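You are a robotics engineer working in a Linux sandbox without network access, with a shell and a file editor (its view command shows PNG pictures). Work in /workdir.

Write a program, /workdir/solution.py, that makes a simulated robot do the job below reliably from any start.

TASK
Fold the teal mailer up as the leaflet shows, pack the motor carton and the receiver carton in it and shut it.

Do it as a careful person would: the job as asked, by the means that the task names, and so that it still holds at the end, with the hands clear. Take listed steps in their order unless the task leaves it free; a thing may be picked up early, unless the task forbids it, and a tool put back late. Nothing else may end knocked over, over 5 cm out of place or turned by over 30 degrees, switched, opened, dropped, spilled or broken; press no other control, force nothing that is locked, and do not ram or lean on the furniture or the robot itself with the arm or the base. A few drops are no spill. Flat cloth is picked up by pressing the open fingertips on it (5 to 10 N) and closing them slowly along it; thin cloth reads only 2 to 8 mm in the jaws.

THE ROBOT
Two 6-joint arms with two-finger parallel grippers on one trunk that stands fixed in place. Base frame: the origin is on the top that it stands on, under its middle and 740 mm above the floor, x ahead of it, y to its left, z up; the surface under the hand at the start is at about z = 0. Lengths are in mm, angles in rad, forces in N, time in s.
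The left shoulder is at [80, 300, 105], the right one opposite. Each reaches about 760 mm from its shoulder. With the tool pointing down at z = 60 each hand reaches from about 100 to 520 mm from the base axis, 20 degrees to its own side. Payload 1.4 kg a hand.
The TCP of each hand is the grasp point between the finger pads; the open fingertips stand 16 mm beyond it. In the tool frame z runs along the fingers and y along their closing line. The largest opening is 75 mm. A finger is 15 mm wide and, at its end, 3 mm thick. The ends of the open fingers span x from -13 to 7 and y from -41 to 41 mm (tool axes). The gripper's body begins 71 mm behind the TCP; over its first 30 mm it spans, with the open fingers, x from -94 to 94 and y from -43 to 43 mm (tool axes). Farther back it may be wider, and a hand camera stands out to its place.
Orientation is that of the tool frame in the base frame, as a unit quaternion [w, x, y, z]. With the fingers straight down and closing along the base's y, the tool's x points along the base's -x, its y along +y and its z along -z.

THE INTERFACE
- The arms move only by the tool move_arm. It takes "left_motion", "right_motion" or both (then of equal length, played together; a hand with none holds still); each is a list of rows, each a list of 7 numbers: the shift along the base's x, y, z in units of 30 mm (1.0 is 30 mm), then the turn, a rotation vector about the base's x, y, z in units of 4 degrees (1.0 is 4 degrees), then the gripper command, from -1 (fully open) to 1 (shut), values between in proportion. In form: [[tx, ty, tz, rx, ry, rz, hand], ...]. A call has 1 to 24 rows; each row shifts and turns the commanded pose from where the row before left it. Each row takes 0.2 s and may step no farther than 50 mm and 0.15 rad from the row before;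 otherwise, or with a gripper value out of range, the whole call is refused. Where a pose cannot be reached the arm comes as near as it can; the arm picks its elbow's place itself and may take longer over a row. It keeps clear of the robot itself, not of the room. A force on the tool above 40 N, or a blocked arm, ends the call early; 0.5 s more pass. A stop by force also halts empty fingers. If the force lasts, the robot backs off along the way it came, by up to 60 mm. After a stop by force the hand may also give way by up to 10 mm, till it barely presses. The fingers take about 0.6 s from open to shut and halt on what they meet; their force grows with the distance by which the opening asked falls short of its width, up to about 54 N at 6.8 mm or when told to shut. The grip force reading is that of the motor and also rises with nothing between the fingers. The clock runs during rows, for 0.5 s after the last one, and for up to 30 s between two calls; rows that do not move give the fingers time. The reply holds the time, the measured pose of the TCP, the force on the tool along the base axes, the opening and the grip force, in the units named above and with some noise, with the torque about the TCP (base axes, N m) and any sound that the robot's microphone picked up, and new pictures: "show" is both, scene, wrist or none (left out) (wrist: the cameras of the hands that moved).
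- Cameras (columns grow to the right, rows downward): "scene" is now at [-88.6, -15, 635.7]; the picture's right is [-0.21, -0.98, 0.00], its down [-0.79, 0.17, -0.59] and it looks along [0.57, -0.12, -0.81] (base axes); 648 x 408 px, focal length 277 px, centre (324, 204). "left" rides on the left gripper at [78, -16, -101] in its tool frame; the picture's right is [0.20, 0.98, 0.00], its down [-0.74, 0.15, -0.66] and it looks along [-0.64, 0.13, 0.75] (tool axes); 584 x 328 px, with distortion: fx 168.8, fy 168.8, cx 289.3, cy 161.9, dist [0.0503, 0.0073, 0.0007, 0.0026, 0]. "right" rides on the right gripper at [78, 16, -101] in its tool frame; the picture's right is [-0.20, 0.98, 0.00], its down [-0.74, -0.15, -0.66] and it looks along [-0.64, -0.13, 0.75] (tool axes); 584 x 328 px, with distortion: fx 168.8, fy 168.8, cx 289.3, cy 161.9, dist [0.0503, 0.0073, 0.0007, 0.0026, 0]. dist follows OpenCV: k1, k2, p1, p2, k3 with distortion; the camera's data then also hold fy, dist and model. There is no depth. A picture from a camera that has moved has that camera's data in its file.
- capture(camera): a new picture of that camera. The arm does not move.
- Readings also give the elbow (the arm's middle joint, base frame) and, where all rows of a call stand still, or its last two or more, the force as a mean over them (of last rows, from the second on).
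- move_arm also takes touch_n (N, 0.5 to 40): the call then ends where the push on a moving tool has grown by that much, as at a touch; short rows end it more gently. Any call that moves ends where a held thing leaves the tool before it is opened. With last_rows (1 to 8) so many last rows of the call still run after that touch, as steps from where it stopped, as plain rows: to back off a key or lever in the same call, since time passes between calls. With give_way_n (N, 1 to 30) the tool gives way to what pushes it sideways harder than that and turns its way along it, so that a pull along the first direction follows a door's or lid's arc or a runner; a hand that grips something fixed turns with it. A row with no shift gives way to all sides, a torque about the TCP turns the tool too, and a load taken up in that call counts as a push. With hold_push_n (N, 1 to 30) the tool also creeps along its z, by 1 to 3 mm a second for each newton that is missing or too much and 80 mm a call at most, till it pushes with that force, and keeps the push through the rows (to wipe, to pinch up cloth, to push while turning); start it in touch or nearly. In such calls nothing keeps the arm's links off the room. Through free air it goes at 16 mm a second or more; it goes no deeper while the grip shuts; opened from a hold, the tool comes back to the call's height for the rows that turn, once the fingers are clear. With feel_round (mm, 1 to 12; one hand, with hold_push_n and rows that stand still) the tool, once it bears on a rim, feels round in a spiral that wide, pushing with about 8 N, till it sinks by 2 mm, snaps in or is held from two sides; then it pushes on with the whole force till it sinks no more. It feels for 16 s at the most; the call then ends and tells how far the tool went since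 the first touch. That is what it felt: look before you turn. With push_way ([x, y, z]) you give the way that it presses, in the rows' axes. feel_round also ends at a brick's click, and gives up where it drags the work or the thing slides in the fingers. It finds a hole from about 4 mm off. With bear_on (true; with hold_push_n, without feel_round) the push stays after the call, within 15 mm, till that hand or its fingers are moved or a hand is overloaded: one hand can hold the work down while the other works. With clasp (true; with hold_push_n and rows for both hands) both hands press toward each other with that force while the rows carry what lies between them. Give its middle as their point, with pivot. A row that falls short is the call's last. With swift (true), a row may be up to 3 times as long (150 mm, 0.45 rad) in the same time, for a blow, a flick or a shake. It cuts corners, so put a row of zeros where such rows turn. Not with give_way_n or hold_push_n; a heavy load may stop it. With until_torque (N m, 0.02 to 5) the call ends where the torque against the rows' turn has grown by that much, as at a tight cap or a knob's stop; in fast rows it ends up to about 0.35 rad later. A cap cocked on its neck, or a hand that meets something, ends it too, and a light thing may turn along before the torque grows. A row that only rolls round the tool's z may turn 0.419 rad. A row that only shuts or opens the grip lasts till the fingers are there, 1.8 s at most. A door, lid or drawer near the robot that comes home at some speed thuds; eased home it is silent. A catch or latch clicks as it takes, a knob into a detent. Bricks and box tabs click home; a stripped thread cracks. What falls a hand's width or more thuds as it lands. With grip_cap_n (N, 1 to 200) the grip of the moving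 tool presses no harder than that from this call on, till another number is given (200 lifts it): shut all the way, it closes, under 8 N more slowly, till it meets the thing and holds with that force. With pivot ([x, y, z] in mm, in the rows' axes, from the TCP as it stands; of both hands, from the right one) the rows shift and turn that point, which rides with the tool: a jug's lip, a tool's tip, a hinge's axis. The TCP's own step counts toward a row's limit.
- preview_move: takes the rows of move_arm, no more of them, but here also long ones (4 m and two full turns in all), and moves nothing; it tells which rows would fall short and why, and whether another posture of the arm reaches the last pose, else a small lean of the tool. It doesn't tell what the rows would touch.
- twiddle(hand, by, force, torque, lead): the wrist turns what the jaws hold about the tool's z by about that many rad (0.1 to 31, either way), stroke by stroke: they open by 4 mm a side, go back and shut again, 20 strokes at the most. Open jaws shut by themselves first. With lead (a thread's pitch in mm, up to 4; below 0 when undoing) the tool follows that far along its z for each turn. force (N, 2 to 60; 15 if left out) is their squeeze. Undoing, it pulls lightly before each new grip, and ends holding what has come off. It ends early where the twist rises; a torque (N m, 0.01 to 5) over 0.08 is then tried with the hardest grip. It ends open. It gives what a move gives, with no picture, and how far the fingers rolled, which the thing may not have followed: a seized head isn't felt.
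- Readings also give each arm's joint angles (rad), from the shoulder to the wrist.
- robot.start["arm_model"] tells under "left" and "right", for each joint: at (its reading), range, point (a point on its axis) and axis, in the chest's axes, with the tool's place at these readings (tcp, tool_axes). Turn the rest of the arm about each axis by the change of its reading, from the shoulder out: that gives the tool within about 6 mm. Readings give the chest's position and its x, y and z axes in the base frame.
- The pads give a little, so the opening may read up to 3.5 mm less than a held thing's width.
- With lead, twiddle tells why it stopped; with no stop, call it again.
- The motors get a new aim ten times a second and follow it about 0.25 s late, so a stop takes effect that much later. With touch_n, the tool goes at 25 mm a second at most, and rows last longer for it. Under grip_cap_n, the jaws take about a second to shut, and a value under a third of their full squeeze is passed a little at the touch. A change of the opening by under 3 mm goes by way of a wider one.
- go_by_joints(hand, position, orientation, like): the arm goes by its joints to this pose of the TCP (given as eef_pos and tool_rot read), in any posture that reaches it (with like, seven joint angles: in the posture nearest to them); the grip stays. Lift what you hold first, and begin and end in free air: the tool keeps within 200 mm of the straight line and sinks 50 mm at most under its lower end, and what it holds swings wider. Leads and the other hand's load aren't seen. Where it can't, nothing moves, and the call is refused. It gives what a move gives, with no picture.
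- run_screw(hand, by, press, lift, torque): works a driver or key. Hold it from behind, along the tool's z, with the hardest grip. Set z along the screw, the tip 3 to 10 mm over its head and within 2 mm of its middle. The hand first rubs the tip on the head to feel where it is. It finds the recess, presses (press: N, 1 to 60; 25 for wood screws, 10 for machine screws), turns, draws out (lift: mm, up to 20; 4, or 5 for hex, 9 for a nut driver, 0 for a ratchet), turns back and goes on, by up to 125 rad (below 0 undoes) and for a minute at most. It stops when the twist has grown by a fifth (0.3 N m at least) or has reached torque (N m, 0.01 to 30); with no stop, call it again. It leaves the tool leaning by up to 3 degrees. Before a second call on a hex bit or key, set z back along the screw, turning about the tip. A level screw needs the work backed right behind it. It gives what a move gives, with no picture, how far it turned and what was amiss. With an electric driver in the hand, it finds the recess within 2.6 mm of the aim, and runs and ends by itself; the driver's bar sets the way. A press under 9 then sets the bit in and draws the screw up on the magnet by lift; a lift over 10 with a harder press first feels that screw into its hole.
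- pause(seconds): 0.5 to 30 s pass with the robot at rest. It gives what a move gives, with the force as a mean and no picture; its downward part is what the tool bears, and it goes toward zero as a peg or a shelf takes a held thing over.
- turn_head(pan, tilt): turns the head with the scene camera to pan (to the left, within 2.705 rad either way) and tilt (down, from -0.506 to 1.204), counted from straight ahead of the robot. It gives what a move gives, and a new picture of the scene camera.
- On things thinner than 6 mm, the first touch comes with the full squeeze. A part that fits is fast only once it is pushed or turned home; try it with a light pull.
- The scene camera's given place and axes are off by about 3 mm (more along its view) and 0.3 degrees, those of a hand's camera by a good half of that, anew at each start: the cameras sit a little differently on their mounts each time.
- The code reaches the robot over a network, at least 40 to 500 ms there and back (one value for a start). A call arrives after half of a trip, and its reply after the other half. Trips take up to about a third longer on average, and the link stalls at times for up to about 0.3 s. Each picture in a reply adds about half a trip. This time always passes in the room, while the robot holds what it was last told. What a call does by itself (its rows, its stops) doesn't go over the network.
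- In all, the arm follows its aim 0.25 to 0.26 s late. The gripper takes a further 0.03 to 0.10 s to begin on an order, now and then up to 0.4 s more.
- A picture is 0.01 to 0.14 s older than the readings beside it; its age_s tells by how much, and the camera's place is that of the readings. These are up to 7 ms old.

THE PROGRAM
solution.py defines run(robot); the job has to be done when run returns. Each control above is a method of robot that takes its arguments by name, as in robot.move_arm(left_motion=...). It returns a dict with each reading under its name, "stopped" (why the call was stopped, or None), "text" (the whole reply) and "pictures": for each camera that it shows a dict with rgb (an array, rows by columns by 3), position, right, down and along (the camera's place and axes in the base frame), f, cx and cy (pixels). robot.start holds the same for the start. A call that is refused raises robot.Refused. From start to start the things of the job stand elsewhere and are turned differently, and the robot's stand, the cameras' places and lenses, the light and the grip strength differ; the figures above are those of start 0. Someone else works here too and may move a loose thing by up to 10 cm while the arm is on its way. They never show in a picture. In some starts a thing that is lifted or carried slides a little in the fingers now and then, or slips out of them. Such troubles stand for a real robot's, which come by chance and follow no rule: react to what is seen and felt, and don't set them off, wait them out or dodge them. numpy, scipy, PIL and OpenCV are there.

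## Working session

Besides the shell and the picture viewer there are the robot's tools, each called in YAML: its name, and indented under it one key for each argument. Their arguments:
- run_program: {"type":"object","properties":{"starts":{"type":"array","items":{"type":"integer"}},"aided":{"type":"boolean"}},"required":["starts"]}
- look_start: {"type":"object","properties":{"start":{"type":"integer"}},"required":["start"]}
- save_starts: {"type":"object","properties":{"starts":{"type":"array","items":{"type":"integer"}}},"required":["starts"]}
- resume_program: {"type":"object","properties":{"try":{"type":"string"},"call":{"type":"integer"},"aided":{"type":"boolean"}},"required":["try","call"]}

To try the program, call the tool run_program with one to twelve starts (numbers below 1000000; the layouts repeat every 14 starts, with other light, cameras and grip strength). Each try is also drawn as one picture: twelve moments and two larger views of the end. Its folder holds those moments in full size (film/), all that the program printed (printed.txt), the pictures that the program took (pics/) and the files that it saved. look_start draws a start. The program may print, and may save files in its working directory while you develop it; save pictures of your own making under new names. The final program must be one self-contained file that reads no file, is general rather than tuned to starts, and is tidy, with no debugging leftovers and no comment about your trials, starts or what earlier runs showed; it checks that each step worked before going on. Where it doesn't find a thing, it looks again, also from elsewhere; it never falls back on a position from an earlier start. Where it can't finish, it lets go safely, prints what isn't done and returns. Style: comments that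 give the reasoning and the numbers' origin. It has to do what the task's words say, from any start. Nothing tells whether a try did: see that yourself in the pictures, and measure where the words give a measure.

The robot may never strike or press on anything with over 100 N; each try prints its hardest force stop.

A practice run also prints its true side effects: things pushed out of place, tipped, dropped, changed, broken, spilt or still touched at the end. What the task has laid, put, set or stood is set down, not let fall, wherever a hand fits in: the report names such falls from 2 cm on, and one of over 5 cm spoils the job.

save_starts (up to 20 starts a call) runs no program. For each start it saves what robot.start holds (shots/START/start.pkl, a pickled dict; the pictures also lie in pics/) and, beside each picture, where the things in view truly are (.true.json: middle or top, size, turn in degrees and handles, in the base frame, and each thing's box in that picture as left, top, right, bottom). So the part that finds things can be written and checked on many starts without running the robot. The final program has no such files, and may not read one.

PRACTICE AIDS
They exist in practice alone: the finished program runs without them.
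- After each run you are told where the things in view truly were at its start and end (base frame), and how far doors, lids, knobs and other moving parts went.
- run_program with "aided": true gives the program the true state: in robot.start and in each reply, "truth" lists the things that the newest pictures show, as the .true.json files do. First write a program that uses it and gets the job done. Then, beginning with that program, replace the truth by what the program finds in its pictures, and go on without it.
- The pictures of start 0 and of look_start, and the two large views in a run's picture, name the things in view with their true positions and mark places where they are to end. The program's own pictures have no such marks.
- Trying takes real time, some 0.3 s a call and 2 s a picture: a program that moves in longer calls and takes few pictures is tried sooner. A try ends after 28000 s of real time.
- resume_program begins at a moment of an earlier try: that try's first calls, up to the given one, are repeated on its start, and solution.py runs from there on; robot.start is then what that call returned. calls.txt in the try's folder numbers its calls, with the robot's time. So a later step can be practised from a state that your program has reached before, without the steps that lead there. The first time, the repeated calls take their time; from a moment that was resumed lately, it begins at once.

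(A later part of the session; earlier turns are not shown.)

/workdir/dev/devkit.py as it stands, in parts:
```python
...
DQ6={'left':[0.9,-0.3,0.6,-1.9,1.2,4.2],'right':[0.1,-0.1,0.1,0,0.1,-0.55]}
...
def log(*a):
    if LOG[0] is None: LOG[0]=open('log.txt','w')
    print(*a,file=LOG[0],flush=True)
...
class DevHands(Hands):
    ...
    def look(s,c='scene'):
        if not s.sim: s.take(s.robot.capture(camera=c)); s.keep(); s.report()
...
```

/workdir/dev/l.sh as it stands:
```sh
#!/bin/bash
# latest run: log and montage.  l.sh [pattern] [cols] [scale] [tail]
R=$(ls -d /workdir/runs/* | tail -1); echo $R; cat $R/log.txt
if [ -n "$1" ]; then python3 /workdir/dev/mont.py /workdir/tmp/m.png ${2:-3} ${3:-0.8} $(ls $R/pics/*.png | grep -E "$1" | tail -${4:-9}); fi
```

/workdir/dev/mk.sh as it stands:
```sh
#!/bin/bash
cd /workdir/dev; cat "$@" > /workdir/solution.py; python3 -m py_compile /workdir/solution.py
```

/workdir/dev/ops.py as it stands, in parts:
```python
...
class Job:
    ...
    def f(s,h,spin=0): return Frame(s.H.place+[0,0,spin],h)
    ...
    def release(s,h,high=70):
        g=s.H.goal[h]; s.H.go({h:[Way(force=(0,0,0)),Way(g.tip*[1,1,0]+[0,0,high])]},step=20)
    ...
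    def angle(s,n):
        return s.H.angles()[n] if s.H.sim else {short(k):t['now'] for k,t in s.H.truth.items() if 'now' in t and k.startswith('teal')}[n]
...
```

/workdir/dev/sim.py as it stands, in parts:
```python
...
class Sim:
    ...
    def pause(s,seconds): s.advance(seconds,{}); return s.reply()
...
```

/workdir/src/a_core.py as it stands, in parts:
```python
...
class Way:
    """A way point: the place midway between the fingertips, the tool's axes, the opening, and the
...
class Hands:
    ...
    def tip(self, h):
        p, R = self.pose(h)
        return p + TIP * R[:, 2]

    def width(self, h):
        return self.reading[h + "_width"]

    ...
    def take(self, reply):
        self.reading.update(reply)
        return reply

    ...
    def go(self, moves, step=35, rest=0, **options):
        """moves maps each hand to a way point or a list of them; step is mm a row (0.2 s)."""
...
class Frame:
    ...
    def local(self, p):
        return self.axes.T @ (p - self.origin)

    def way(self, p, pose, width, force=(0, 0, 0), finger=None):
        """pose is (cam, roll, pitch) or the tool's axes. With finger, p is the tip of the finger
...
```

```bash
cd /workdir; ls runs; ls runs/040*; cat runs/040*/log.txt | head -60; ls tmp pics start0 start0/pics; cat dev/sim.py
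```

```text
002_start1
003_start4
004_start4
005_start4
006_start6
007_start6
008_start6
009_start6
010_start6
011_start6
012_start6
013_start6
014_start6
015_start6
016_start6
017_start6
018_start6
019_start6
020_start6
021_start6
022_start6
023_start6
024_start6
025_start6
026_start6
027_start6
028_start6
029_start6
030_start6
031_start6
032_start6
033_start6
034_start6
035_start6
036_start6
037_start6
038_start6
039_start6
040_start6
calls.txt
film
film.png
hist.pkl
log.txt
printed.txt
solution.py
#103 t258.3 r [-13.8  80.5  30.1] err [ 2.6 -2.3 10.1] F [ 1.  -0.9 -9.5] w 8.5
     [249.  17.   9.] tilt 0 back=64 front=82 Rbe=90 Rfe=90 Rin=114 Rout=90 Rtop=66 
sq [90.1, 66.3, 113.7, 64.3, 82.4] 8.5
#104 t261.1 r [ 5.2 68.6 86.6] err [-3.4  3.  -3.4] F [-0.1 -0.1  1.5] w 29.9
     [210.  -7.  11.] tilt 34 back=62 Lout=2 Rin=86 Rout=88 
up [87.8, 65.3, 85.5, 62.0, 82.1] 29.9
pics:

start0:
pics

start0/pics:
000_left.json
000_left.png
000_right.json
000_right.png
000_scene.json
000_scene.png

tmp:
built.py
m.png
m0.png
m1.png
m2.png
med.npy
o.txt
s1.pkl
s2.pkl
s3.pkl
import os,sys,pickle,numpy as np,mujoco,cv2
from scipy.spatial import ConvexHull
from scipy.spatial.transform import Rotation as Rot
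sys.path.insert(0,'/workdir/src')
from a_core import Arm,turn,turn_between,JOINTS
# box frame here: u toward lid, v left.  name:(parent,hinge point,axis,polygon)
def panels():
    P={}
    rect=lambda u0,u1,v0,v1:[(u0,v0),(u1,v0),(u1,v1),(u0,v1)]
    P['base']=(None,(0,0),None,rect(-49,49,-83,83),0)
    P['front']=('base',(-49,0),(0,1,0),rect(-109.5,-49,-80,80),160)
    P['back']=('base',(49,0),(0,-1,0),rect(49,110,-80,80),160)
    P['lid']=('back',(110,0),(0,-1,0),rect(110,203.5,-72.5,72.5),145)
    h=[(203.5,67.3),(238,67),(247,64),(253.5,58.5),(257.5,51),(259,42)]
    P['tuck']=('lid',(203.5,0),(0,-1,0),h+[(u,-v) for u,v in h[::-1]],134)
    for n,s in(('L',1),('R',-1)):
        m=lambda pts:[(u,s*v) for u,v in pts]
        ear=[(52,80),(107.3,80),(106,99),(91.5,124.3),(57,124.3),(52.5,120)]
        P[n+'fe']=('front',(0,s*79.7),(s,0,0),m([(-u,v) for u,v in ear]),55)
        P[n+'be']=('back',(0,s*79.7),(s,0,0),m(ear),55)
        P[n+'out']=('base',(0,s*83.3),(s,0,0),m(rect(-49.8,49.8,83.3,144.3)),98)
        P[n+'top']=(n+'out',(0,s*144.3),(s,0,0),m(rect(-45.8,45.8,144.3,151)),92)
        P[n+'in']=(n+'top',(0,s*151),(s,0,0),m([(-45.8,151),(45.8,151),(42.8,209.8),(-42.8,209.8)]),92)
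        P[n+'wing']=('lid',(0,s*71.4),(s,0,0),m([(113,71.5),(115,80.8),(118.6,90.5),(125.3,100.5),(132.6,108.5),(146.6,119.8),(154.3,124),(179,124),(197.5,72.5)]),85)
    return P
PAN=panels()
MY=1.1; MU=0.38
f3=lambda v:' '.join(f'{x/1000:.6f}' for x in np.ravel(v))
def cyl(a,b,r,n=10):
    a=np.array(a,float);b=np.array(b,float);d=b-a;d/=np.linalg.norm(d);e=np.cross(d,[.3,.5,.8]);e/=np.linalg.norm(e);f=np.cross(d,e)
    return np.array([p+r*(np.cos(t)*e+np.sin(t)*f) for p in(a,b) for t in np.arange(n)*2*np.pi/n])
def box(x0,x1,y0,y1,z0,z1): return np.array([(x,y,z) for x in(x0,x1) for y in(y0,y1) for z in(z0,z1)],float)
SEC=[(15.5,-4,3,3),(0,-13,7,6),(-15,-28,7,11),(-30,-48,8,17),(-45,-88,8,23),(-65,-90,10,25)]
class Sim:
    class Refused(Exception): pass
    def __init__(s,place=(230,0,0),edge=305,cartons=((220,330,0),(220,-380,0)),err=None,start=6,angles=None):
        d0=pickle.load(open(f'/workdir/shots/{start}/start.pkl','rb')); s.am=d0['arm_model']
        s.arm={h:Arm(s.am[h],np.array([0,0,105.])) for h in('left','right')}
        s.err=err or {h:np.zeros(6) for h in s.arm}
        s.mesh={}; A=[]
        def G(name,V,col,extra=''):
            s.mesh[name]=(np.array(V,float),col); A.append(f'<mesh name="{name}" vertex="{f3(V)}"/>')
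            return f'<geom name="{name}" type="mesh" mesh="{name}" {extra}/>'
        W=G('table',box(-300,edge,-700,450,-30,0),(190,205,210),'friction="1" contype="1" conaffinity="14"').replace('type="mesh" mesh="table"',f'type="box" pos="{f3([edge/2-150,-125,-15])}" size="{f3([edge/2+150,575,15])}"')+G('pole',cyl((0,0,40),(0,0,500),20),(120,90,90),'contype="1" conaffinity="14"')
        act=''
        for h,a in s.arm.items():
            ct='contype="2" conaffinity="13"' if h=='left' else 'contype="4" conaffinity="11"'
            T=lambda V:a.tcp+np.asarray(V,float)@a.R.T; pt,ax=a.points,a.axes; sg=-1 if h=='left' else 1
            out=-a.R[:,0]; k=(70,70,70); wh=(225,225,225)
            geo=[[('l1',cyl(pt[0]*[1,1,0]+[0,0,25],pt[1]+[-10,0,30],48),k)],[('l2',cyl(pt[1],pt[2],33),wh)],[('l3',cyl(pt[2]+[0,0,50],pt[3],26),wh),('el',cyl(pt[2]+[0,-40,20],pt[2]+[0,40,20],55),k)],
             [('l4',cyl(pt[3]-ax[3]*40,pt[3]+ax[3]*40,32),k),('m5',cyl(T([-72,0,-175]),T([-132,0,-175]),36),k)],[('m6',cyl(T([-44,0,-143]),T([-44,0,-200]),29),k)],
             [('body',cyl(T([-44,0,-80]),T([-44,0,-143]),29),k),('rail',T(box(-92,12,-43,43,-83,-65)),k),('mot',T(box(-90,-70,-18,18,-106,-83)),k),('stalk',cyl(T([-20,0,-119]),T([85,16*sg,-114]),7,6),k),('cam',T(cyl([78,16*sg,-101],[96,19*sg,-122],19,6)),k)]]
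            x=''
            for i in range(6):
                x+=f'<body name="{h}{i}" gravcomp="1"><inertial pos="{f3(pt[min(i+1,5)])}" mass="{[.5,1,1,.4,.4,.5][i]}" diaginertia=".002 .002 .002"/><joint name="{h}{i}" pos="{f3(pt[i])}" axis="{f3(ax[i]*1000)}" ref="{a.at[i]}" armature="{[.03,.03,.03,.004,.004,.004][i]}" damping="{[5,5,5,1,1,1][i]}" frictionloss="{[.35,.84,.9,.11,.087,.05][i]}" solreffriction="0.004 1" solimpfriction="0.99 0.999 0.001"/>'
                for n,V,c in geo[i]: x+=G(h+'_'+n,V,c,ct)
                act+=f'<position name="{h}{i}" joint="{h}{i}" kp="{[80,80,80,10,10,10][i]}"/>'
            for n,y in(('a',1),('b',-1)):
                x+=f'<body name="{h}f{n}" gravcomp="1"><inertial pos="{f3(a.tcp)}" mass=".1" diaginertia="1e-4 1e-4 1e-4"/><joint name="{h}f{n}" type="slide" axis="{f3(a.R[:,1]*y*1000)}" armature="0.5" damping="120"/>'
                for j in range(5):
                    V=[(xx,y*yy,z-(1.5 if j==0 and z>10 else 0)) for z,x0,x1,t in SEC[j:j+2] for xx in(x0,x1) for yy in(1.0 if j==0 else 1.6,t+0.6)]
                    x+=G(f'{h}_f{n}{j}',T(V),(60,60,60),ct+' friction="0.3"')
                x+=G(f'{h}_pad{n}',T([(xx,y*yy,z) for z,x0,x1 in((15.7,-4,3),(-20,-22,7)) for xx in(x0,x1) for yy in(0,2.5)]),(30,30,140),ct+' friction="1.1" priority="2" condim="4"').replace(f'type="mesh" mesh="{h}_pad{n}"',f'type="box" pos="{f3(T([-0.5,y*1.5,4]))}" xyaxes="{f3(a.R.T[:2]*1000)}" size="{f3([4.5,1.5,11.7])}"')+'</body>'
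                act+=f'<position name="{h}f{n}" joint="{h}f{n}" kp="16000" forcerange="-30 30"/>'
            W+=x+'</body>'*6
        def pan(n):
            par,hp,axis,poly,wid=PAN[n]; V=[(u,v,z) for u,v in poly for z in(0,3)]
            x=f'<body name="{n}"'+(f' pos="{f3([place[0],place[1],0])}" euler="0 0 {np.radians(place[2])}"><freejoint name="box"/>' if par is None else f'><joint name="{n}" pos="{f3([*hp,1.5])}" axis="{f3(np.array(axis)*1000)}" range="-1.6 3.08" armature="5e-5" damping="{wid*1.5e-5}" frictionloss="{0.05*MY*wid/1000}"/>')
            g=G(n,V,(150,160,30),f'density="170" friction="{MU}" priority="1" contype="8" conaffinity="15"')
            if n in('base','front','back','lid') or n[1:] in('out','top'): V=np.array(V); g=g.replace(f'type="mesh" mesh="{n}"',f'type="box" pos="{f3(V.mean(0))}" size="{f3(np.ptp(V,axis=0)/2)}"')
            x+=g
            return x+''.join(pan(c) for c in PAN if PAN[c][0]==n)+'</body>'
        W+=pan('base')
        for n,c,sz,col in(('receiver',cartons[0],(35,23,17),(200,90,30)),('motor',cartons[1],(31,22,20),(40,120,240))):
            W+=f'<body name="{n}" pos="{f3([c[0],c[1],c[3] if len(c)>3 else 0])}" euler="0 0 {np.radians(c[2])}"><freejoint/>'+G(n,box(-sz[0],sz[0],-sz[1],sz[1],0,sz[2]),col,'mass="0.04" friction="0.4" priority="1" contype="8" conaffinity="15"')+'</body>'
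        ex=''.join(f'<exclude body1="{n}out" body2="{n}in"/>' for n in 'LR')
        eq=''.join(f'<joint joint1="{h}fa" joint2="{h}fb" solref="0.004 1"/>' for h in s.arm)
        xml=f'<mujoco><compiler angle="radian"/><option timestep="0.002" integrator="implicitfast" cone="elliptic" impratio="20"><flag multiccd="enable"/></option><default><geom solref="0.006 1" solimp="0.95 0.99 0.001"/></default><asset>{"".join(A)}</asset><worldbody>{W}</worldbody><contact>{ex}</contact><equality>{eq}</equality><actuator>{act}</actuator></mujoco>'
        s.m=m=mujoco.MjModel.from_xml_string(xml); s.d=d=mujoco.MjData(m); j=m.joint('box').dofadr[0]; m.dof_armature[j:j+6]=[.1,.1,.1,4e-4,4e-4,4e-4]; mujoco.mj_setConst(m,d)
        s.hn=[n for n in PAN if PAN[n][0]]; s.hj=np.array([m.joint(n).id for n in s.hn]); s.hq=m.jnt_qposadr[s.hj]; s.My=np.array([MY*PAN[n][4]/1000 for n in s.hn]); s.peak=np.zeros(len(s.hn)); s.low=np.zeros(len(s.hn))
        for n,a in (angles or {}).items(): i=s.hn.index(n); d.qpos[s.hq[i]]=np.radians(a); s.peak[i]=np.radians(a+7)/0.615
        s.qa={h:[m.joint(f'{h}{i}').qposadr[0] for i in range(6)] for h in s.arm}; s.ua={h:[m.actuator(f'{h}{i}').id for i in range(6)] for h in s.arm}
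        s.cq={}; s.cmd={}; s.w={}
        for h,a in s.arm.items():
            s.cq[h]=a.at.copy(); s.cmd[h]=a.pose(a.at); s.w[h]=75.; d.qpos[s.qa[h]]=a.at+s.err[h]; d.ctrl[s.ua[h]]=a.at+s.err[h]
            for n in 'ab': d.joint(f'{h}f{n}').qpos=.0375; d.actuator(f'{h}f{n}').ctrl=.0375
        s.faces={}
        for n,(V,c) in s.mesh.items():
            Hh=ConvexHull(V); fs={}
            for sim,e in zip(Hh.simplices,Hh.equations): fs.setdefault(tuple(np.round(e,2)),set()).update(sim)
            out=[]
            for e,idx in fs.items():
                idx=list(idx); nrm=np.array(e[:3]); Q=V[idx]-V[idx].mean(0); a=Q[0]/np.linalg.norm(Q[0]); out.append((np.array(idx)[np.argsort(np.arctan2(Q@np.cross(nrm,a),Q@a))],nrm))
            s.faces[n]=out
        s.gn=[m.geom(i).name for i in range(m.ngeom)]; s.frames=[]; s.touch={}; s.latched={'L':False,'R':False}; s.cap=54
        s.advance(0.3,{}); s.start=dict(s.reply(),arm_model=s.am)
    def crease(s):
        q=s.d.qpos[s.hq]; s.peak=np.maximum(s.peak,q); y=np.radians(15)
        rest=np.clip(np.minimum(s.peak-y,0.615*s.peak-0.122),0,9); k=s.My/np.maximum(s.peak-rest,y)
        s.m.jnt_stiffness[s.hj]=k; s.m.qpos_spring[s.hq]=rest
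        for n in 'LR':
            i=[s.hn.index(n+x) for x in('out','top','in')]
            if not s.latched[n] and abs(q[i[0]]-1.57)<.15 and q[i[1]]+q[i[2]]>3.06: s.latched[n]=True; s.touch['click '+n]=1
            if s.latched[n]: s.m.jnt_stiffness[s.hj[i]]=2; s.m.qpos_spring[s.hq[i]]=1.571
    def advance(s,T,tg):
        d=s.d; n=int(T/0.01+.5); u0=d.ctrl.copy(); u1=u0.copy(); f=np.zeros(6)
        for h,q in tg.items(): u1[s.ua[h]]=q+s.err[h]
        for i in range(n):
            for h in s.arm:
                d.ctrl[s.ua[h]]=(u0+(u1-u0)*(i+1)/n)[s.ua[h]]
                for c in 'ab': a=d.actuator(f'{h}f{c}'); a.ctrl+=np.clip((s.w[h]/2000 if s.w[h]>0.1 else -.0034)-a.ctrl,-.000625,.000625)
            s.crease(); mujoco.mj_step(s.m,d,5)
            if i%5==4:
                F={}
                for j,(a,b) in enumerate(d.contact.geom):
                    a,b=sorted((s.gn[a],s.gn[b]),key=lambda x:'_' not in x)
                    if '_' in a:
                        mujoco.mj_contactForce(s.m,d,j,f); k=(a[0]+a[a.index('_'):]).replace('pada','pad').replace('padb','pad').replace('_fa','_f').replace('_fb','_f')+'/'+b; F[k]=F.get(k,0)+f[0]
                for k,v in F.items(): s.touch[k]=max(s.touch.get(k,0),v)
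    def place(s):
        b=s.d.body('base'); R=b.xmat.reshape(3,3); return np.array([*b.xpos[:2]*1000,np.degrees(np.arctan2(R[1,0],R[0,0]))]),np.degrees(np.arccos(min(1,R[2,2])))
    def angles(s): return dict(zip(s.hn,np.degrees(s.d.qpos[s.hq])))
    def reply(s):
        r={'stopped':None,'text':'','t':s.d.time,'chest position':[0,0,105.],'pictures':{}}
        for h,a in s.arm.items():
            q=s.d.qpos[s.qa[h]]-s.err[h]; p,R=a.pose(q); x,y,z,w=Rot.from_matrix(R).as_quat()
            r.update({h+'_eef_pos':p,h+'_tool_rot':[w,x,y,z],h+'_joint angles':[q[0],q[1],0,*q[2:]],h+'_width':max(0,round(2000*s.d.joint(h+'fa').qpos[0],1))})
        return r
    def move_arm(s,left_motion=None,right_motion=None,grip_cap_n=None,**kw):
        M={h:v for h,v in(('left',left_motion),('right',right_motion)) if v}
        for h in M:
            if grip_cap_n:
                for c in 'ab': s.m.actuator(f'{h}f{c}').forcerange=np.array([-1,1])*min(54,grip_cap_n)
        for i in range(len(next(iter(M.values())))):
            for h,rows in M.items():
                r=np.array(rows[i]); p,R=s.cmd[h]; s.cmd[h]=(p+30*r[:3],turn(np.radians(4*r[3:6]))@R); s.cq[h]=s.arm[h].solve(*s.cmd[h],s.cq[h])[0]; s.w[h]=(1-r[6])*37.5
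            s.advance(0.2,{h:s.cq[h] for h in M}); s.snap()
        s.advance(0.3,{}); s.snap(); return s.reply()
    def turn_head(s,**k): return s.reply()
    def capture(s,**k): return s.reply()
    def pause(s,seconds): s.advance(seconds,{}); return s.reply()
    def snap(s): s.frames.append((s.d.time,s.d.xpos.copy()*1000,s.d.xmat.copy()))
    def save(s): return (s.d.qpos.copy(),s.d.ctrl.copy(),s.d.time,s.peak.copy(),dict(s.latched),dict(s.cq),dict(s.cmd),dict(s.w))
    def load(s,x):
        s.d.qpos[:],s.d.ctrl[:],s.d.time,s.peak,s.latched,s.cq,s.cmd,s.w=x; s.crease(); mujoco.mj_forward(s.m,s.d); s.start=dict(s.reply(),arm_model=s.am)
    def render(s,fr,az,el,c=(230,0,70),sc=1.0,size=(380,300),hide=()):
        t,xp,xm=fr; al=-np.array([np.cos(np.radians(el))*np.cos(np.radians(az)),np.cos(np.radians(el))*np.sin(np.radians(az)),np.sin(np.radians(el))]); ri=np.array([-np.sin(np.radians(az)),np.cos(np.radians(az)),0]); dn=np.cross(al,ri); C=np.array([ri,dn,al])
        w,h=size; im=np.full((h,w,3),255,np.uint8); Z=np.full((h,w),1e9); L=np.array([-.4,.3,.85])
        for n,(V,col) in s.mesh.items():
            if n=='pole' or n[-3:] in('_l1','_l2','_el','_l3') or any(n.startswith(x) for x in hide): continue
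            b=s.m.geom(n).bodyid[0]; R=xm[b].reshape(3,3); X=(V@R.T+xp[b]-c)@C.T*sc+[w/2,h/2,0]
            for idx,nr in s.faces[n]:
                nw=R@nr; nc=C@nw
                if nc[2]>-0.02: continue
                Q=X[idx]; x0,y0=np.maximum(np.floor(Q[:,:2].min(0)).astype(int),0); x1,y1=np.minimum(np.ceil(Q[:,:2].max(0)).astype(int)+1,[w,h])
                if x1<=x0 or y1<=y0: continue
                mk=np.zeros((y1-y0,x1-x0),np.uint8); pts=np.round((Q[:,:2]-[x0,y0])*16).astype(np.int32); cv2.fillConvexPoly(mk,pts,1,8,4); cv2.polylines(mk,[pts],True,2,1,8,4)
                yy,xx=np.mgrid[y0:y1,x0:x1]; z=np.clip(Q[0,2]-(nc[0]*(xx-Q[0,0])+nc[1]*(yy-Q[0,1]))/nc[2],Q[:,2].min(),Q[:,2].max()); k=(mk>0)&(z<Z[y0:y1,x0:x1]); Z[y0:y1,x0:x1][k]=z[k]
                cc=np.clip(np.array(col)*(0.85+0.35*(nw@L))+25,0,255); im[y0:y1,x0:x1][k]=cc; im[y0:y1,x0:x1][k&(mk==2)]=cc*0.6
        cv2.putText(im,f'{t:.1f}',(2,12),0,0.45,(0,0,255),1); return im
    def film(s,times,views,out='/workdir/tmp/m.png',cols=4,**k):
        T=np.array([f[0] for f in s.frames]); ims=[s.render(s.frames[np.abs(T-t).argmin()],*v,**k) for t in times for v in views]
        ims+=[ims[0]*0]*(-len(ims)%cols); cv2.imwrite(out,np.vstack([np.hstack(ims[i:i+cols]) for i in range(0,len(ims),cols)]))
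if __name__=='__main__':
    import time
    s=Sim(); t=time.time(); s.move_arm(left_motion=[[-.3,-.7,0,0,0,0,1]]*10); print(time.time()-t,s.place(),s.angles(),s.touch); s.film([2.6],[(180,40),(90,5)],cols=2,sc=0.8)
```

View /workdir/start0/pics/000_scene.png

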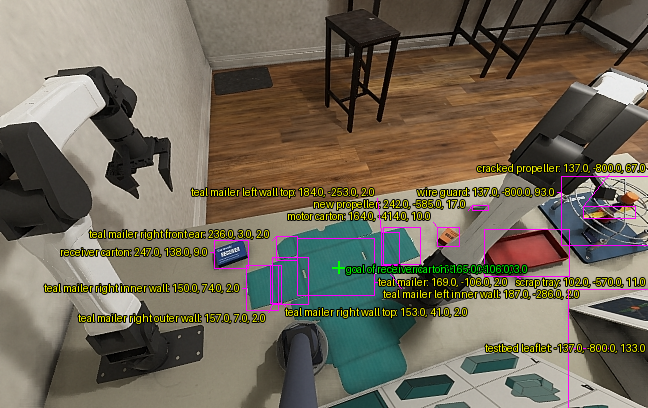

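```bash
cd /workdir; tail -40 runs/037*/log.txt; echo ----038; cat runs/038*/log.txt; echo ---039; cat runs/039*/log.txt; ls runs/037*/pics | tail -5;  ls runs/038*/pics runs/039*/pics; cat dev/mont.py
```

```text
#110 t269.7 r [-55.5  50.1  33.8] err [-1.9  2.1 -2.4] F [-0.4  0.3  0.4] w 36.0
#111 t271.6 r [-53.7  50.5  32.5] err [-2.   2.2 -3.7] F [-0.7  0.7  1.2] w 2.0
     [247.  17.   9.] tilt 0  
#112 t274.4 r [-51.6  52.7  31.6] err [-1.1  8.6 -4.6] F [-0.5  0.1 -8.4] w 2.0
     [246. -73. -14.] tilt 0 Rtop=74 
     [246. -73. -14.] tilt 0  
#114 t277.3 r [-52.4  51.4  63.1] err [ 1.8  1.2 -1. ] F [-0.6  0.2  0.5] w 2.0
#114 t277.3 l [-17.5 233.7  29.4] err [ 1.1 -0.2 -0.6] F [-0.2  0.5  0.4] w 0.0
     [251. -68. -14.] tilt 1 Rin=105 
#115 t279.9 l [-19.7 184.6   3.1] err [-1.1  0.7 -0.9] F [-0.  -0.7 -0.4] w 0.0
     [251. -68. -14.] tilt 1 front=81 
     [251. -68. -14.] tilt 1  
#117 t283.1 r [-51.7  52.8  30.6] err [ 0.2  8.3 -5.6] F [-0.7  0.3 -9.6] w 2.0
#117 t283.1 l [-20.3 190.9  10.8] err [ 0.2  1.2 -1.1] F [ 0.1 -1.2 -0.7] w 0.0
     [248. -74. -15.] tilt 0 Lin=4 Lout=8 Ltop=5 
#118 t287.7 l [-19.2  89.5 104.6] err [-0.5  1.6 -3.6] F [-0.1 -1.2 -0.9] w 0.0
     [248. -74. -15.] tilt 0 Lbe=85 Lfe=87 Lin=7 Lout=81 Ltop=8 
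     [248. -74. -15.] tilt 0  
#120 t291.6 l [-18.8  99.1  77.9] err [ 0.2 -1.2 -0.9] F [-0.6  1.7  0.4] w 75.1
     [248. -74. -15.] tilt 0 Lbe=89 Lfe=89 Lin=4 Lout=88 Ltop=5 
#121 t295.0 l [-17.7  61.1  57.9] err [ 0.6 -0.7  2.2] F [ 0.2 -0.7 -1.1] w 68.0
     [248. -74. -15.] tilt 0 Lbe=92 Lfe=98 Lin=12 Lout=91 Ltop=54 
     [248. -74. -15.] tilt 0  
#123 t298.5 l [-17.4  59.3  41.4] err [ 1.8 -3.   6.6] F [ 0.4 -0.7 -3.2] w 49.0
     [249. -74. -15.] tilt 0 Lbe=90 Lfe=90 Lin=26 Ltop=86 
     [249. -74. -15.] tilt 0  
#125 t302.0 r [-49.   42.9  96.3] err [ 3.9 -1.9  0.1] F [-1.   0.8  0.6] w 36.0
#126 t305.0 r [ 15.2 183.2 110.6] err [ 1.2 -0.4  0.6] F [-0.3  0.2 -0.6] w 0.0
     [249. -74. -15.] tilt 0 front=82 
#127 t307.8 l [-15.8  73.1  28.4] err [  4.1 -10.3   6.9] F [ 0.1  1.1 -2.5] w 18.7
     [249. -81. -14.] tilt 0 Lin=79 Lout=90 
     [249. -81. -14.] tilt 0  
#129 t310.3 l [-16.   80.5  28. ] err [  4.9 -10.4   8. ] F [-0.   1.2 -6. ] w 8.5
     [249. -85. -14.] tilt 3 Lin=110 Ltop=70 
     [249. -85. -14.] tilt 3  
#131 t313.7 l [ 7.7 65.7 90.5] err [-0.8  0.5  0.5] F [ 0.2 -0.1 -0.4] w 33.3
     [207. -47. -19.] tilt 36 back=62 Lbe=88 Lfe=89 Lin=78 Lout=86 Ltop=61 
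#132 t315.9 l [ 12.8  90.3 109.1] err [ 1.1  0.4 -0.9] F [0.  0.7 2. ] w 10.9
     [155. 147. -34.] tilt 42 Lbe=89 Lin=101 Lout=89 Ltop=73 
     [155. 147. -34.] tilt 42  
----038
#103 t257.7 r [-12.1  76.4  30.5] err [-0.1  0.2 -0.2] F [-0.  -0.   0.1] w 18.4
     [248.  14.   9.] tilt 0 back=64 front=82 Rbe=89 Rfe=89 Rin=88 Rout=89 Rtop=78 
w18 [88.8, 77.9, 87.7, 64.3, 82.4] 18.4
  TEXT ['stopped in row 3 (right hand): the held thing left the tool; the commanded pose is now the measured one']
#105 t260.4 r [-11.9  80.8  30.9] err [0.3 0.6 0.2] F [-0.1 -0.1 -0.1] w 13.6
     [249.  18.   8.] tilt 0 Rin=108 Rtop=70 
w14 [89.7, 70.2, 107.5, 64.1, 82.4] 13.6
#106 t263.5 r [-13.7  81.1  30.9] err [0.  0.2 0.2] F [-0.1 -0.1 -0. ] w 9.5
     [249.  19.   9.] tilt 2  
cap5 [89.8, 70.4, 108.1, 64.1, 82.4] 9.5
#107 t265.3 r [-12.2  81.4  30.9] err [0.  0.2 0.2] F [-0.1 -0.1 -0. ] w 9.5
     [249.  19.   8.] tilt 2  
cap12 [89.8, 70.3, 108.3, 64.1, 82.4] 9.5
#108 t267.3 r [-12.2  81.4  30.9] err [0.  0.2 0.2] F [-0.1 -0.1 -0. ] w 16.3
     [249.  19.   8.] tilt 0  
open16 [89.8, 69.8, 109.0, 64.0, 82.4] 16.3
#109 t269.9 r [-12.9  82.1  31. ] err [-0.  -0.1  0.3] F [-0.1 -0.1 -0. ] w 8.5
     [248.  20.   9.] tilt 3  
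full [89.9, 71.5, 108.6, 63.9, 82.4] 8.5
#110 t272.5 r [-12.6  75.1  31. ] err [0.2 0.1 0.3] F [-0.1 -0.1 -0.1] w 21.8
     [249.  13.   9.] tilt 0 Rin=93 Rtop=68 
open22 [88.6, 67.7, 93.3, 63.7, 82.3] 21.8
---039
#103 t258.9 r [-11.8  77.6  33.8] err [ 0.1 -0.4  0.8] F [ 0.   0.  -0.5] w 15.6
     [248.  13.   9.] tilt 1 back=64 front=82 Rbe=89 Rfe=89 Rin=90 Rout=89 Rtop=79 
cap5 [89.0, 79.2, 90.1, 64.3, 82.4] 15.6
#104 t260.7 r [-11.4  79.   30.2] err [ 0.6 -1.   2.2] F [ 0.2 -0.  -6.2] w 15.6
     [248.  13.   9.] tilt 0 Rin=92 Rtop=77 
down5 [89.9, 77.0, 92.3, 64.3, 82.4] 15.6
#105 t262.5 r [-11.7  79.4  28.8] err [ 0.3 -0.6  0.8] F [  0.    0.  -10.3] w 16.0
     [248.  13.   9.] tilt 0  
down10 [89.9, 77.0, 92.3, 64.3, 82.4] 16.0
#106 t264.9 r [-13.7  80.9  19.3] err [-3.   2.8 -8.7] F [-0.7  0.5 -9.4] w 13.3
     [247.  11.   9.] tilt 0 Rin=105 Rtop=70 
down15 [90.4, 70.1, 104.6, 64.2, 82.4] 13.3
#107 t267.3 r [-15.5  83.5   5.2] err [-14.4  14.9 -22.8] F [-1.2  0.6 -6.3] w 9.2
     [239.   0.   9.] tilt 0 Rin=109 
down20 [90.4, 70.8, 109.3, 64.2, 82.3] 9.2
#108 t269.5 r [-15.2  81.2   7.3] err [ 1.1 -1.1  2.1] F [ 0.3 -0.  -1.5] w 8.8
     [240.  -1.   9.] tilt 3  
free [89.9, 69.6, 110.5, 64.2, 82.3] 8.8
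#109 t272.0 r [-15.8  74.5   7.4] err [ 0.9 -1.6  2.2] F [ 0.3  0.1 -1.5] w 21.8
     [240.  -7.  10.] tilt 0 Lfe=79 Rin=99 
open22 [89.0, 68.7, 99.3, 62.8, 82.3] 21.8
167_scene.png
170_scene.json
170_scene.png
171_scene.json
171_scene.png
import cv2,numpy as np,sys,glob
# usage: mont.py out cols scale files...
out=sys.argv[1]; cols=int(sys.argv[2]); sc=float(sys.argv[3]); fs=sys.argv[4:]
ims=[]
for f in fs:
    im=cv2.imread(f); im=cv2.resize(im,None,fx=sc,fy=sc,interpolation=cv2.INTER_CUBIC if sc>1 else cv2.INTER_AREA)
    cv2.putText(im,f.split('/')[-1][:-4],(3,14),0,0.5,(0,255,255),1); ims.append(im)
h=max(i.shape[0] for i in ims); w=max(i.shape[1] for i in ims)
rows=(len(ims)+cols-1)//cols
M=np.zeros((rows*h,cols*w,3),np.uint8)
for k,im in enumerate(ims): M[k//cols*h:k//cols*h+im.shape[0],k%cols*w:k%cols*w+im.shape[1]]=im
cv2.imwrite(out,M)ls: cannot access 'runs/038*/pics': No such file or directory
ls: cannot access 'runs/039*/pics': No such file or directory
```

```bash
cd /workdir; grep -ho "[LR]top=[0-9]*" runs/*/log.txt | sort -t= -k2 -n | uniq | tail -5; sed -n 1,30p runs/037*/log.txt; cd dev; cat > m1.py <<'EOF'
def run(robot):
    H=DevHands(robot,DQ6,('037_start6',109)); J=Job(H); h='right'; f=J.f(h); u=-15
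    def say(t): log(t,[J.angle(n) for n in('Rout','Rtop','Rin','back','front')],H.width(h))
    try:
        say('start')
        H.go({h:f.way((0,75,85),(180,55,10),0)},rest=2); H.go({h:f.way((0,72,66),(180,55,10),0)},step=5,rest=1); say('above')
        for N in(2,4,7,10,14,18,23,28):
            H.go({h:f.way((0,72,63),(180,55,10),0,(0,0,-N))},rest=2); say(f'press{N}')
        J.release(h,90); say('released'); H.take(robot.pause(seconds=5)); say('later'); H.look()
    except GiveUp as e: log('GIVEUP',e)
EOF
./mk.sh ../src/a_core.py devkit.py ops.py m1.py
```

```text
Rtop=77
Rtop=78
Rtop=79
Ltop=86
Rtop=86
#103 t258.3 r [-14.   80.8  29.7] err [ 2.5 -2.   9.7] F [ 0.9 -0.9 -9.3] w 8.5
     [249.  17.   9.] tilt 0 back=64 front=82 Rbe=89 Rfe=89 Rin=108 Rout=90 Rtop=72 
     [249.  17.   9.] tilt 0  
#105 t261.3 r [-34.5  85.4  87.4] err [-3.   2.6 -2.6] F [-0.1 -0.1  1.1] w 29.6
     [249.  17.   9.] tilt 0 Rin=106 
#106 t263.5 r [-77.1 266.2 110.7] err [-0.9  2.8  0.7] F [ 0.1 -1.3 -2. ] w 0.0
     [249.  17.   9.] tilt 0 Lbe=74 Lfe=79 
     [249.  17.   9.] tilt 0  
#110 t269.7 r [-55.5  50.1  33.8] err [-1.9  2.1 -2.4] F [-0.4  0.3  0.4] w 36.0
#111 t271.6 r [-53.7  50.5  32.5] err [-2.   2.2 -3.7] F [-0.7  0.7  1.2] w 2.0
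     [247.  17.   9.] tilt 0  
#112 t274.4 r [-51.6  52.7  31.6] err [-1.1  8.6 -4.6] F [-0.5  0.1 -8.4] w 2.0
     [246. -73. -14.] tilt 0 Rtop=74 
     [246. -73. -14.] tilt 0  
#114 t277.3 r [-52.4  51.4  63.1] err [ 1.8  1.2 -1. ] F [-0.6  0.2  0.5] w 2.0
#114 t277.3 l [-17.5 233.7  29.4] err [ 1.1 -0.2 -0.6] F [-0.2  0.5  0.4] w 0.0
     [251. -68. -14.] tilt 1 Rin=105 
#115 t279.9 l [-19.7 184.6   3.1] err [-1.1  0.7 -0.9] F [-0.  -0.7 -0.4] w 0.0
     [251. -68. -14.] tilt 1 front=81 
     [251. -68. -14.] tilt 1  
#117 t283.1 r [-51.7  52.8  30.6] err [ 0.2  8.3 -5.6] F [-0.7  0.3 -9.6] w 2.0
#117 t283.1 l [-20.3 190.9  10.8] err [ 0.2  1.2 -1.1] F [ 0.1 -1.2 -0.7] w 0.0
     [248. -74. -15.] tilt 0 Lin=4 Lout=8 Ltop=5 
#118 t287.7 l [-19.2  89.5 104.6] err [-0.5  1.6 -3.6] F [-0.1 -1.2 -0.9] w 0.0
     [248. -74. -15.] tilt 0 Lbe=85 Lfe=87 Lin=7 Lout=81 Ltop=8 
     [248. -74. -15.] tilt 0  
#120 t291.6 l [-18.8  99.1  77.9] err [ 0.2 -1.2 -0.9] F [-0.6  1.7  0.4] w 75.1
     [248. -74. -15.] tilt 0 Lbe=89 Lfe=89 Lin=4 Lout=88 Ltop=5 
#121 t295.0 l [-17.7  61.1  57.9] err [ 0.6 -0.7  2.2] F [ 0.2 -0.7 -1.1] w 68.0
     [248. -74. -15.] tilt 0 Lbe=92 Lfe=98 Lin=12 Lout=91 Ltop=54 
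```

resume_program:
  try: "037_start6"
  call: 109
  aided: true

```text
start 6: the program ran to its end; ended at 293 s after 13 calls; force stops 0; side effects: none; picture: runs/041_start6/film.png
truly, at the start (base frame, mm): teal mailer middle [261.0, -83.0, 2.0], turned 99.0 degrees; motor carton middle [277.0, -357.0, 10.0], turned -53.0 degrees; teal mailer inside top [257.0, -84.0, 3.0], turned 99.0 degrees; receiver carton middle [250.0, 218.0, 9.0], turned -4.0 degrees; teal mailer left inner wall middle [288.0, -262.0, 2.0], turned to -0.0 degrees (shut 90.0, open 0.0); teal mailer left front ear middle [353.0, -171.0, 2.0], turned to -0.0 degrees (shut 90.0, open 0.0); teal mailer left wall top middle [283.0, -229.0, 2.0], turned to -0.0 degrees (shut 90.0, open 0.0); teal mailer left outer wall middle [278.0, -196.0, 2.0], turned to -0.0 degrees (shut 90.0, open 0.0); teal mailer left back ear middle [199.0, -195.0, 2.0], turned to 0.0 degrees (shut 90.0, open 0.0); teal mailer front wall middle [339.0, -71.0, 2.0], turned to 0.0 degrees (shut 90.0, open 0.0); teal mailer right inner wall middle [233.0, 96.0, 2.0], turned to -0.0 degrees (shut 90.0, open 0.0); teal mailer right front ear middle [322.0, 29.0, 2.0], turned to -0.0 degrees (shut 90.0, open 0.0); teal mailer right wall top middle [238.0, 63.0, 2.0], turned to -0.0 degrees (shut 90.0, open 0.0); teal mailer left lid wing middle [120.0, -200.0, 2.0], turned to 0.0 degrees (shut 90.0, open 0.0); teal mailer back wall middle [182.0, -95.0, 2.0], turned to -0.0 degrees (shut 90.0, open 0.0); teal mailer right outer wall middle [243.0, 30.0, 2.0], turned to -0.0 degrees (shut 90.0, open 0.0)
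truly, at the end (base frame, mm): teal mailer middle [248.0, 17.0, 2.0], turned -81.0 degrees; motor carton middle [277.0, -357.0, 10.0], turned -53.0 degrees; teal mailer inside top [252.0, 17.0, 3.0], turned -81.0 degrees; receiver carton middle [275.0, 253.0, 9.0], turned -7.0 degrees; teal mailer right wall top middle [261.0, -62.0, 63.0], turned to 85.2 degrees (shut 90.0, open 0.0); teal mailer right inner wall middle [260.0, -58.0, 33.0], turned to 94.1 degrees (shut 90.0, open 0.0); teal mailer right outer wall middle [261.0, -66.0, 32.0], turned to 89.8 degrees (shut 90.0, open 0.0); teal mailer right front ear middle [230.0, -67.0, 33.0], turned to 89.4 degrees (shut 90.0, open 0.0); teal mailer right back ear middle [302.0, -56.0, 37.0], turned to 89.4 degrees (shut 90.0, open 0.0); teal mailer right lid wing middle [357.0, -62.0, 99.0], turned to 0.5 degrees (shut 90.0, open 0.0); teal mailer front wall middle [196.0, 9.0, 31.0], turned to 82.9 degrees (shut 90.0, open 0.0); teal mailer left inner wall middle [221.0, 196.0, 2.0], turned to -0.0 degrees (shut 90.0, open 0.0); teal mailer back wall middle [310.0, 26.0, 29.0], turned to 64.4 degrees (shut 90.0, open 0.0); teal mailer lid middle [343.0, 31.0, 100.0], turned to 0.4 degrees (shut 90.0, open 0.0); teal mailer left wall top middle [226.0, 163.0, 2.0], turned to 0.0 degrees (shut 90.0, open 0.0); teal mailer left lid wing middle [328.0, 125.0, 99.0], turned to 0.2 degrees (shut 90.0, open 0.0)
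truly, parts that move: teal mailer left inner wall turns from 90 (shut) to 0 (open) degrees: -0 at the start, -0 to -0 on the way, -0 at the end; teal mailer left front ear turns from 90 (shut) to 0 (open) degrees: -0 at the start, -0 to 79.3 on the way, 79.3 at the end; teal mailer left wall top turns from 90 (shut) to 0 (open) degrees: -0 at the start, -0 to -0 on the way, 0 at the end; teal mailer left outer wall turns from 90 (shut) to 0 (open) degrees: -0 at the start, -0 to 0.2 on the way, 0.2 at the end; teal mailer left back ear turns from 90 (shut) to 0 (open) degrees: 0 at the start, 0 to 73.7 on the way, 73.7 at the end; teal mailer front wall turns from 90 (shut) to 0 (open) degrees: 0 at the start, 0 to 82.9 on the way, 82.9 at the end; teal mailer right inner wall turns from 90 (shut) to 0 (open) degrees: -0 at the start, -0 to 108.1 on the way, 94.1 at the end; teal mailer right front ear turns from 90 (shut) to 0 (open) degrees: -0 at the start, -0 to 90.9 on the way, 89.4 at the end
```

```bash
cd /workdir/dev; ./l.sh
```

```text
/workdir/runs/041_start6
start [89.7, 72.5, 106.5, 64.2, 82.4] 0.0
#110 t268.5 r [-1.  79.1 83.1] err [-1.   4.1 -1.9] F [ 1.5 -4.7 -0.7] w 0.0
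     [249.  17.   9.] tilt 0 back=64 front=82 Rbe=89 Rfe=89 Rin=106 Rout=90 Rtop=72 
  TEXT ['heard: click']
#111 t270.5 r [ 0.3 74.6 65.9] err [ 0.3  2.6 -0.1] F [ 1.1 -3.6 -0.8] w 0.0
     [249.  17.   9.] tilt 0 Rin=98 Rtop=81 
above [89.9, 81.3, 97.9, 64.2, 82.4] 0.0
#112 t272.1 r [ 0.2 74.  65.1] err [0.2 2.  2.1] F [ 1.3 -3.6 -3. ] w 0.0
     [249.  17.   9.] tilt 0  
press2 [90.4, 81.3, 97.9, 64.2, 82.4] 0.0
#113 t273.7 r [ 0.2 74.6 64.3] err [0.2 2.6 1.3] F [ 1.4 -4.  -4.8] w 0.0
press4 [90.5, 81.3, 97.9, 64.2, 82.4] 0.0
#114 t275.3 r [ 0.4 74.5 63.5] err [0.4 2.5 0.5] F [ 1.  -3.  -7.3] w 0.0
     [249.  17.   9.] tilt 0 Rtop=83 
press7 [90.5, 82.9, 96.4, 64.2, 82.4] 0.0
#115 t276.9 r [ 0.4 74.7 63. ] err [0.4 2.7 0. ] F [  0.9  -3.1 -10.5] w 0.0
     [249.  17.   9.] tilt 0 Rin=95 
press10 [90.6, 84.0, 95.3, 64.2, 82.4] 0.0
#116 t278.5 r [ 0.  74.7 62.1] err [ 0.   2.7 -0.9] F [  0.8  -2.9 -14.3] w 0.0
     [249.  17.   9.] tilt 0 Rin=94 Rtop=86 
press14 [90.5, 85.7, 93.6, 64.2, 82.5] 0.0
#117 t280.1 r [-0.8 75.3 60.5] err [-0.8  3.3 -2.5] F [  0.6  -2.7 -18.2] w 0.0
     [249.  17.   9.] tilt 0  
press18 [90.5, 86.7, 92.6, 64.2, 82.7] 0.0
#118 t281.9 r [-3.4 76.2 55.9] err [-3.4  4.2 -7.1] F [  0.3  -1.7 -22.3] w 0.0
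press23 [90.4, 87.2, 92.1, 64.2, 82.8] 0.0
#119 t283.7 r [-3.5 76.6 54.9] err [-3.5  4.6 -8.1] F [  0.1  -1.6 -27. ] w 0.0
     [249.  17.   9.] tilt 0 Rin=92 Rtop=88 
press28 [90.4, 87.5, 91.8, 64.3, 82.9] 0.0
#120 t286.5 r [-1.5 74.1 91.1] err [-2.5  1.9  1.1] F [ 1.7 -4.1 -1.6] w 0.0
     [248.  17.   9.] tilt 0 Rin=94 Rtop=85 
released [89.8, 85.2, 94.1, 64.4, 82.9] 0.0
later [89.8, 85.2, 94.1, 64.4, 82.9] 0.0
     [248.  17.   9.] tilt 0  
```

```bash
cd /workdir/dev; cat > m1.py <<'EOF'
def run(robot):
    H=DevHands(robot,DQ6,('036_start6',102)); J=Job(H); h='right'; f=J.f(h); u=-15
    def say(t): log(t,[J.angle(n) for n in('Rout','Rtop','Rin','back','front')],H.width(h))
    try:
        say('start')
        H.go({h:f.way((u,80,32),(180,0,15),0)},step=5,rest=4,grip_cap_n=10); say('cap10')
        for N in(8,12,16,20,24,28):
            H.go({h:f.way((u,80,30),(180,0,15),0,(0,0,-N))},rest=1); say(f'down{N}')
            if f.local(H.tip(h))[2]<16: break
        t=f.local(H.tip(h)); H.go({h:f.way(t,(180,0,15),0,(0,0,0))},rest=1); say('free')
        H.go({h:Way(width=24)},rest=3,grip_cap_n=200); say('open')
    except GiveUp as e: log('GIVEUP',e)
EOF
./mk.sh ../src/a_core.py devkit.py ops.py m1.py
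```

```text
(no output)
```

resume_program:
  try: "036_start6"
  call: 102
  aided: true

```text
start 6: the program ran to its end; ended at 273 s after 9 calls; force stops 0; side effects: spares box is still touched; picture: runs/042_start6/film.png
truly, at the start (base frame, mm): teal mailer middle [261.0, -83.0, 2.0], turned 99.0 degrees; motor carton middle [277.0, -357.0, 10.0], turned -53.0 degrees; teal mailer inside top [257.0, -84.0, 3.0], turned 99.0 degrees; receiver carton middle [250.0, 218.0, 9.0], turned -4.0 degrees; teal mailer left inner wall middle [288.0, -262.0, 2.0], turned to -0.0 degrees (shut 90.0, open 0.0); teal mailer left front ear middle [353.0, -171.0, 2.0], turned to -0.0 degrees (shut 90.0, open 0.0); teal mailer left wall top middle [283.0, -229.0, 2.0], turned to -0.0 degrees (shut 90.0, open 0.0); teal mailer left outer wall middle [278.0, -196.0, 2.0], turned to -0.0 degrees (shut 90.0, open 0.0); teal mailer left back ear middle [199.0, -195.0, 2.0], turned to 0.0 degrees (shut 90.0, open 0.0); teal mailer front wall middle [339.0, -71.0, 2.0], turned to 0.0 degrees (shut 90.0, open 0.0); teal mailer right inner wall middle [233.0, 96.0, 2.0], turned to -0.0 degrees (shut 90.0, open 0.0); teal mailer right front ear middle [322.0, 29.0, 2.0], turned to -0.0 degrees (shut 90.0, open 0.0); teal mailer right wall top middle [238.0, 63.0, 2.0], turned to -0.0 degrees (shut 90.0, open 0.0); teal mailer left lid wing middle [120.0, -200.0, 2.0], turned to 0.0 degrees (shut 90.0, open 0.0); teal mailer back wall middle [182.0, -95.0, 2.0], turned to -0.0 degrees (shut 90.0, open 0.0); teal mailer right outer wall middle [243.0, 30.0, 2.0], turned to -0.0 degrees (shut 90.0, open 0.0)
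truly, at the end (base frame, mm): teal mailer middle [237.0, 3.0, 2.0], turned -81.0 degrees; motor carton middle [277.0, -357.0, 10.0], turned -53.0 degrees; teal mailer inside top [241.0, 4.0, 3.0], turned -81.0 degrees; receiver carton middle [274.0, 252.0, 9.0], turned -6.0 degrees; teal mailer right front ear middle [218.0, -81.0, 33.0], turned to 89.4 degrees (shut 90.0, open 0.0); teal mailer right outer wall middle [250.0, -79.0, 32.0], turned to 89.7 degrees (shut 90.0, open 0.0); teal mailer right inner wall middle [248.0, -72.0, 35.0], turned to 106.4 degrees (shut 90.0, open 0.0); teal mailer right wall top middle [249.0, -76.0, 64.0], turned to 72.6 degrees (shut 90.0, open 0.0); teal mailer right back ear middle [291.0, -70.0, 37.0], turned to 89.3 degrees (shut 90.0, open 0.0); teal mailer front wall middle [185.0, -5.0, 31.0], turned to 82.3 degrees (shut 90.0, open 0.0); teal mailer back wall middle [299.0, 12.0, 29.0], turned to 64.1 degrees (shut 90.0, open 0.0); teal mailer left inner wall middle [210.0, 182.0, 2.0], turned to -0.0 degrees (shut 90.0, open 0.0); teal mailer right lid wing middle [346.0, -76.0, 99.0], turned to 0.5 degrees (shut 90.0, open 0.0); teal mailer left wall top middle [215.0, 149.0, 2.0], turned to 0.0 degrees (shut 90.0, open 0.0); teal mailer left lid wing middle [318.0, 111.0, 99.0], turned to 0.2 degrees (shut 90.0, open 0.0); teal mailer lid middle [332.0, 18.0, 99.0], turned to 0.1 degrees (shut 90.0, open 0.0)
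truly, parts that move: teal mailer left inner wall turns from 90 (shut) to 0 (open) degrees: -0 at the start, -0 to -0 on the way, -0 at the end; teal mailer left front ear turns from 90 (shut) to 0 (open) degrees: -0 at the start, -0 to -0 on the way, -0 at the end; teal mailer left wall top turns from 90 (shut) to 0 (open) degrees: -0 at the start, -0 to -0 on the way, 0 at the end; teal mailer left outer wall turns from 90 (shut) to 0 (open) degrees: -0 at the start, -0 to -0 on the way, -0 at the end; teal mailer left back ear turns from 90 (shut) to 0 (open) degrees: 0 at the start, 0 to 0 on the way, 0 at the end; teal mailer front wall turns from 90 (shut) to 0 (open) degrees: 0 at the start, 0 to 82.4 on the way, 82.3 at the end; teal mailer right inner wall turns from 90 (shut) to 0 (open) degrees: -0 at the start, -0 to 108.4 on the way, 106.4 at the end; teal mailer right front ear turns from 90 (shut) to 0 (open) degrees: -0 at the start, -0 to 91 on the way, 89.4 at the end
```

```bash
cd /workdir/dev; ./l.sh
```

```text
/workdir/runs/042_start6
start [88.8, 77.9, 87.8, 64.3, 82.4] 18.4
#103 t258.3 r [-12.4  77.3  34.1] err [ 1.4 -1.8  2.1] F [-0.1  0.3 -0.9] w 15.3
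     [247.  13.   9.] tilt 1 back=64 front=82 Rbe=89 Rfe=89 Rin=91 Rout=89 Rtop=78 
cap10 [89.3, 78.3, 91.0, 64.3, 82.4] 15.3
#104 t259.9 r [-13.8  77.6  30.2] err [ 0.  -1.5  0.2] F [-0.1  0.4 -7.7] w 15.3
     [247.  13.   9.] tilt 0 Rin=94 Rtop=76 
down8 [90.4, 75.5, 93.9, 64.3, 82.4] 15.3
#105 t261.3 r [-14.1  77.9  29.9] err [-0.2 -1.3 -0.1] F [ -0.1   0.3 -11.6] w 15.3
     [247.  13.   9.] tilt 0  
down12 [90.4, 75.4, 94.1, 64.3, 82.4] 15.3
#106 t262.7 r [-14.5  77.9  29.5] err [-0.6 -1.3 -0.5] F [ -0.1   0.4 -15.3] w 15.3
down16 [90.4, 75.4, 94.2, 64.3, 82.4] 15.3
#107 t264.1 r [-15.1  78.3  28.4] err [-1.3 -0.8 -1.6] F [ -0.2   0.4 -18.6] w 15.3
down20 [90.4, 75.4, 94.2, 64.3, 82.4] 15.3
#108 t266.0 r [-16.8  80.4  23.1] err [-3.   1.2 -6.9] F [ -0.7   0.8 -19.4] w 16.0
     [247.  13.   9.] tilt 0 Rin=96 
down24 [90.3, 74.6, 95.6, 64.3, 82.4] 16.0
#109 t267.9 r [-17.   81.3   4.6] err [-14.9  12.5 -25.4] F [ -2.    1.7 -12.1] w 14.6
     [237.   1.   9.] tilt 0 Rfe=91 Rin=107 Rtop=69 
down28 [90.5, 68.8, 106.7, 64.2, 82.3] 14.6
#110 t270.5 r [-14.8  80.6   5.8] err [ 2.2 -0.7  1.2] F [-0.3 -0.  -0.5] w 9.2
     [237.   1.   9.] tilt 0 Rin=108 Rtop=72 
free [90.0, 71.8, 108.4, 64.2, 82.3] 9.2
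#111 t272.6 r [-15.5  86.4   5.9] err [1.8 3.1 1.3] F [-0.3 -0.8 -1.1] w 24.1
     [237.   3.   9.] tilt 0 Rfe=89 Rin=106 
open [89.7, 72.6, 106.4, 64.1, 82.3] 24.1
```

```bash
cd /workdir/dev; cat > m1.py <<'EOF'
def run(robot):
    H=DevHands(robot,DQ6,('036_start6',102)); J=Job(H); h='right'; f=J.f(h); u=-15
    def say(t): log(t,[J.angle(n) for n in('Rout','Rtop','Rin','back','front')],H.width(h))
    try:
        say('start')
        H.go({h:f.way((u,80,32),(180,0,15),0)},step=5,rest=3,grip_cap_n=30); say('cap30')
        H.go({h:f.way((u,80,31),(180,0,15),0,(0,0,-4))},step=5,rest=2,grip_cap_n=8); say('cap8')
        for z,N in((31,10),(29,14),(24,15),(19,15),(14,15),(9,15)):
            H.go({h:f.way((u,80,z),(180,0,15),0,(0,0,-N))},rest=1,step=3); say(f'down{N} {z}')
        t=f.local(H.tip(h)); H.go({h:f.way(t,(180,0,15),0,(0,0,0))},rest=1); say('free')
        H.go({h:Way(width=24)},rest=3,grip_cap_n=200); say('open')
    except GiveUp as e: log('GIVEUP',e)
EOF
./mk.sh ../src/a_core.py devkit.py ops.py m1.py
```

```text
(no output)
```

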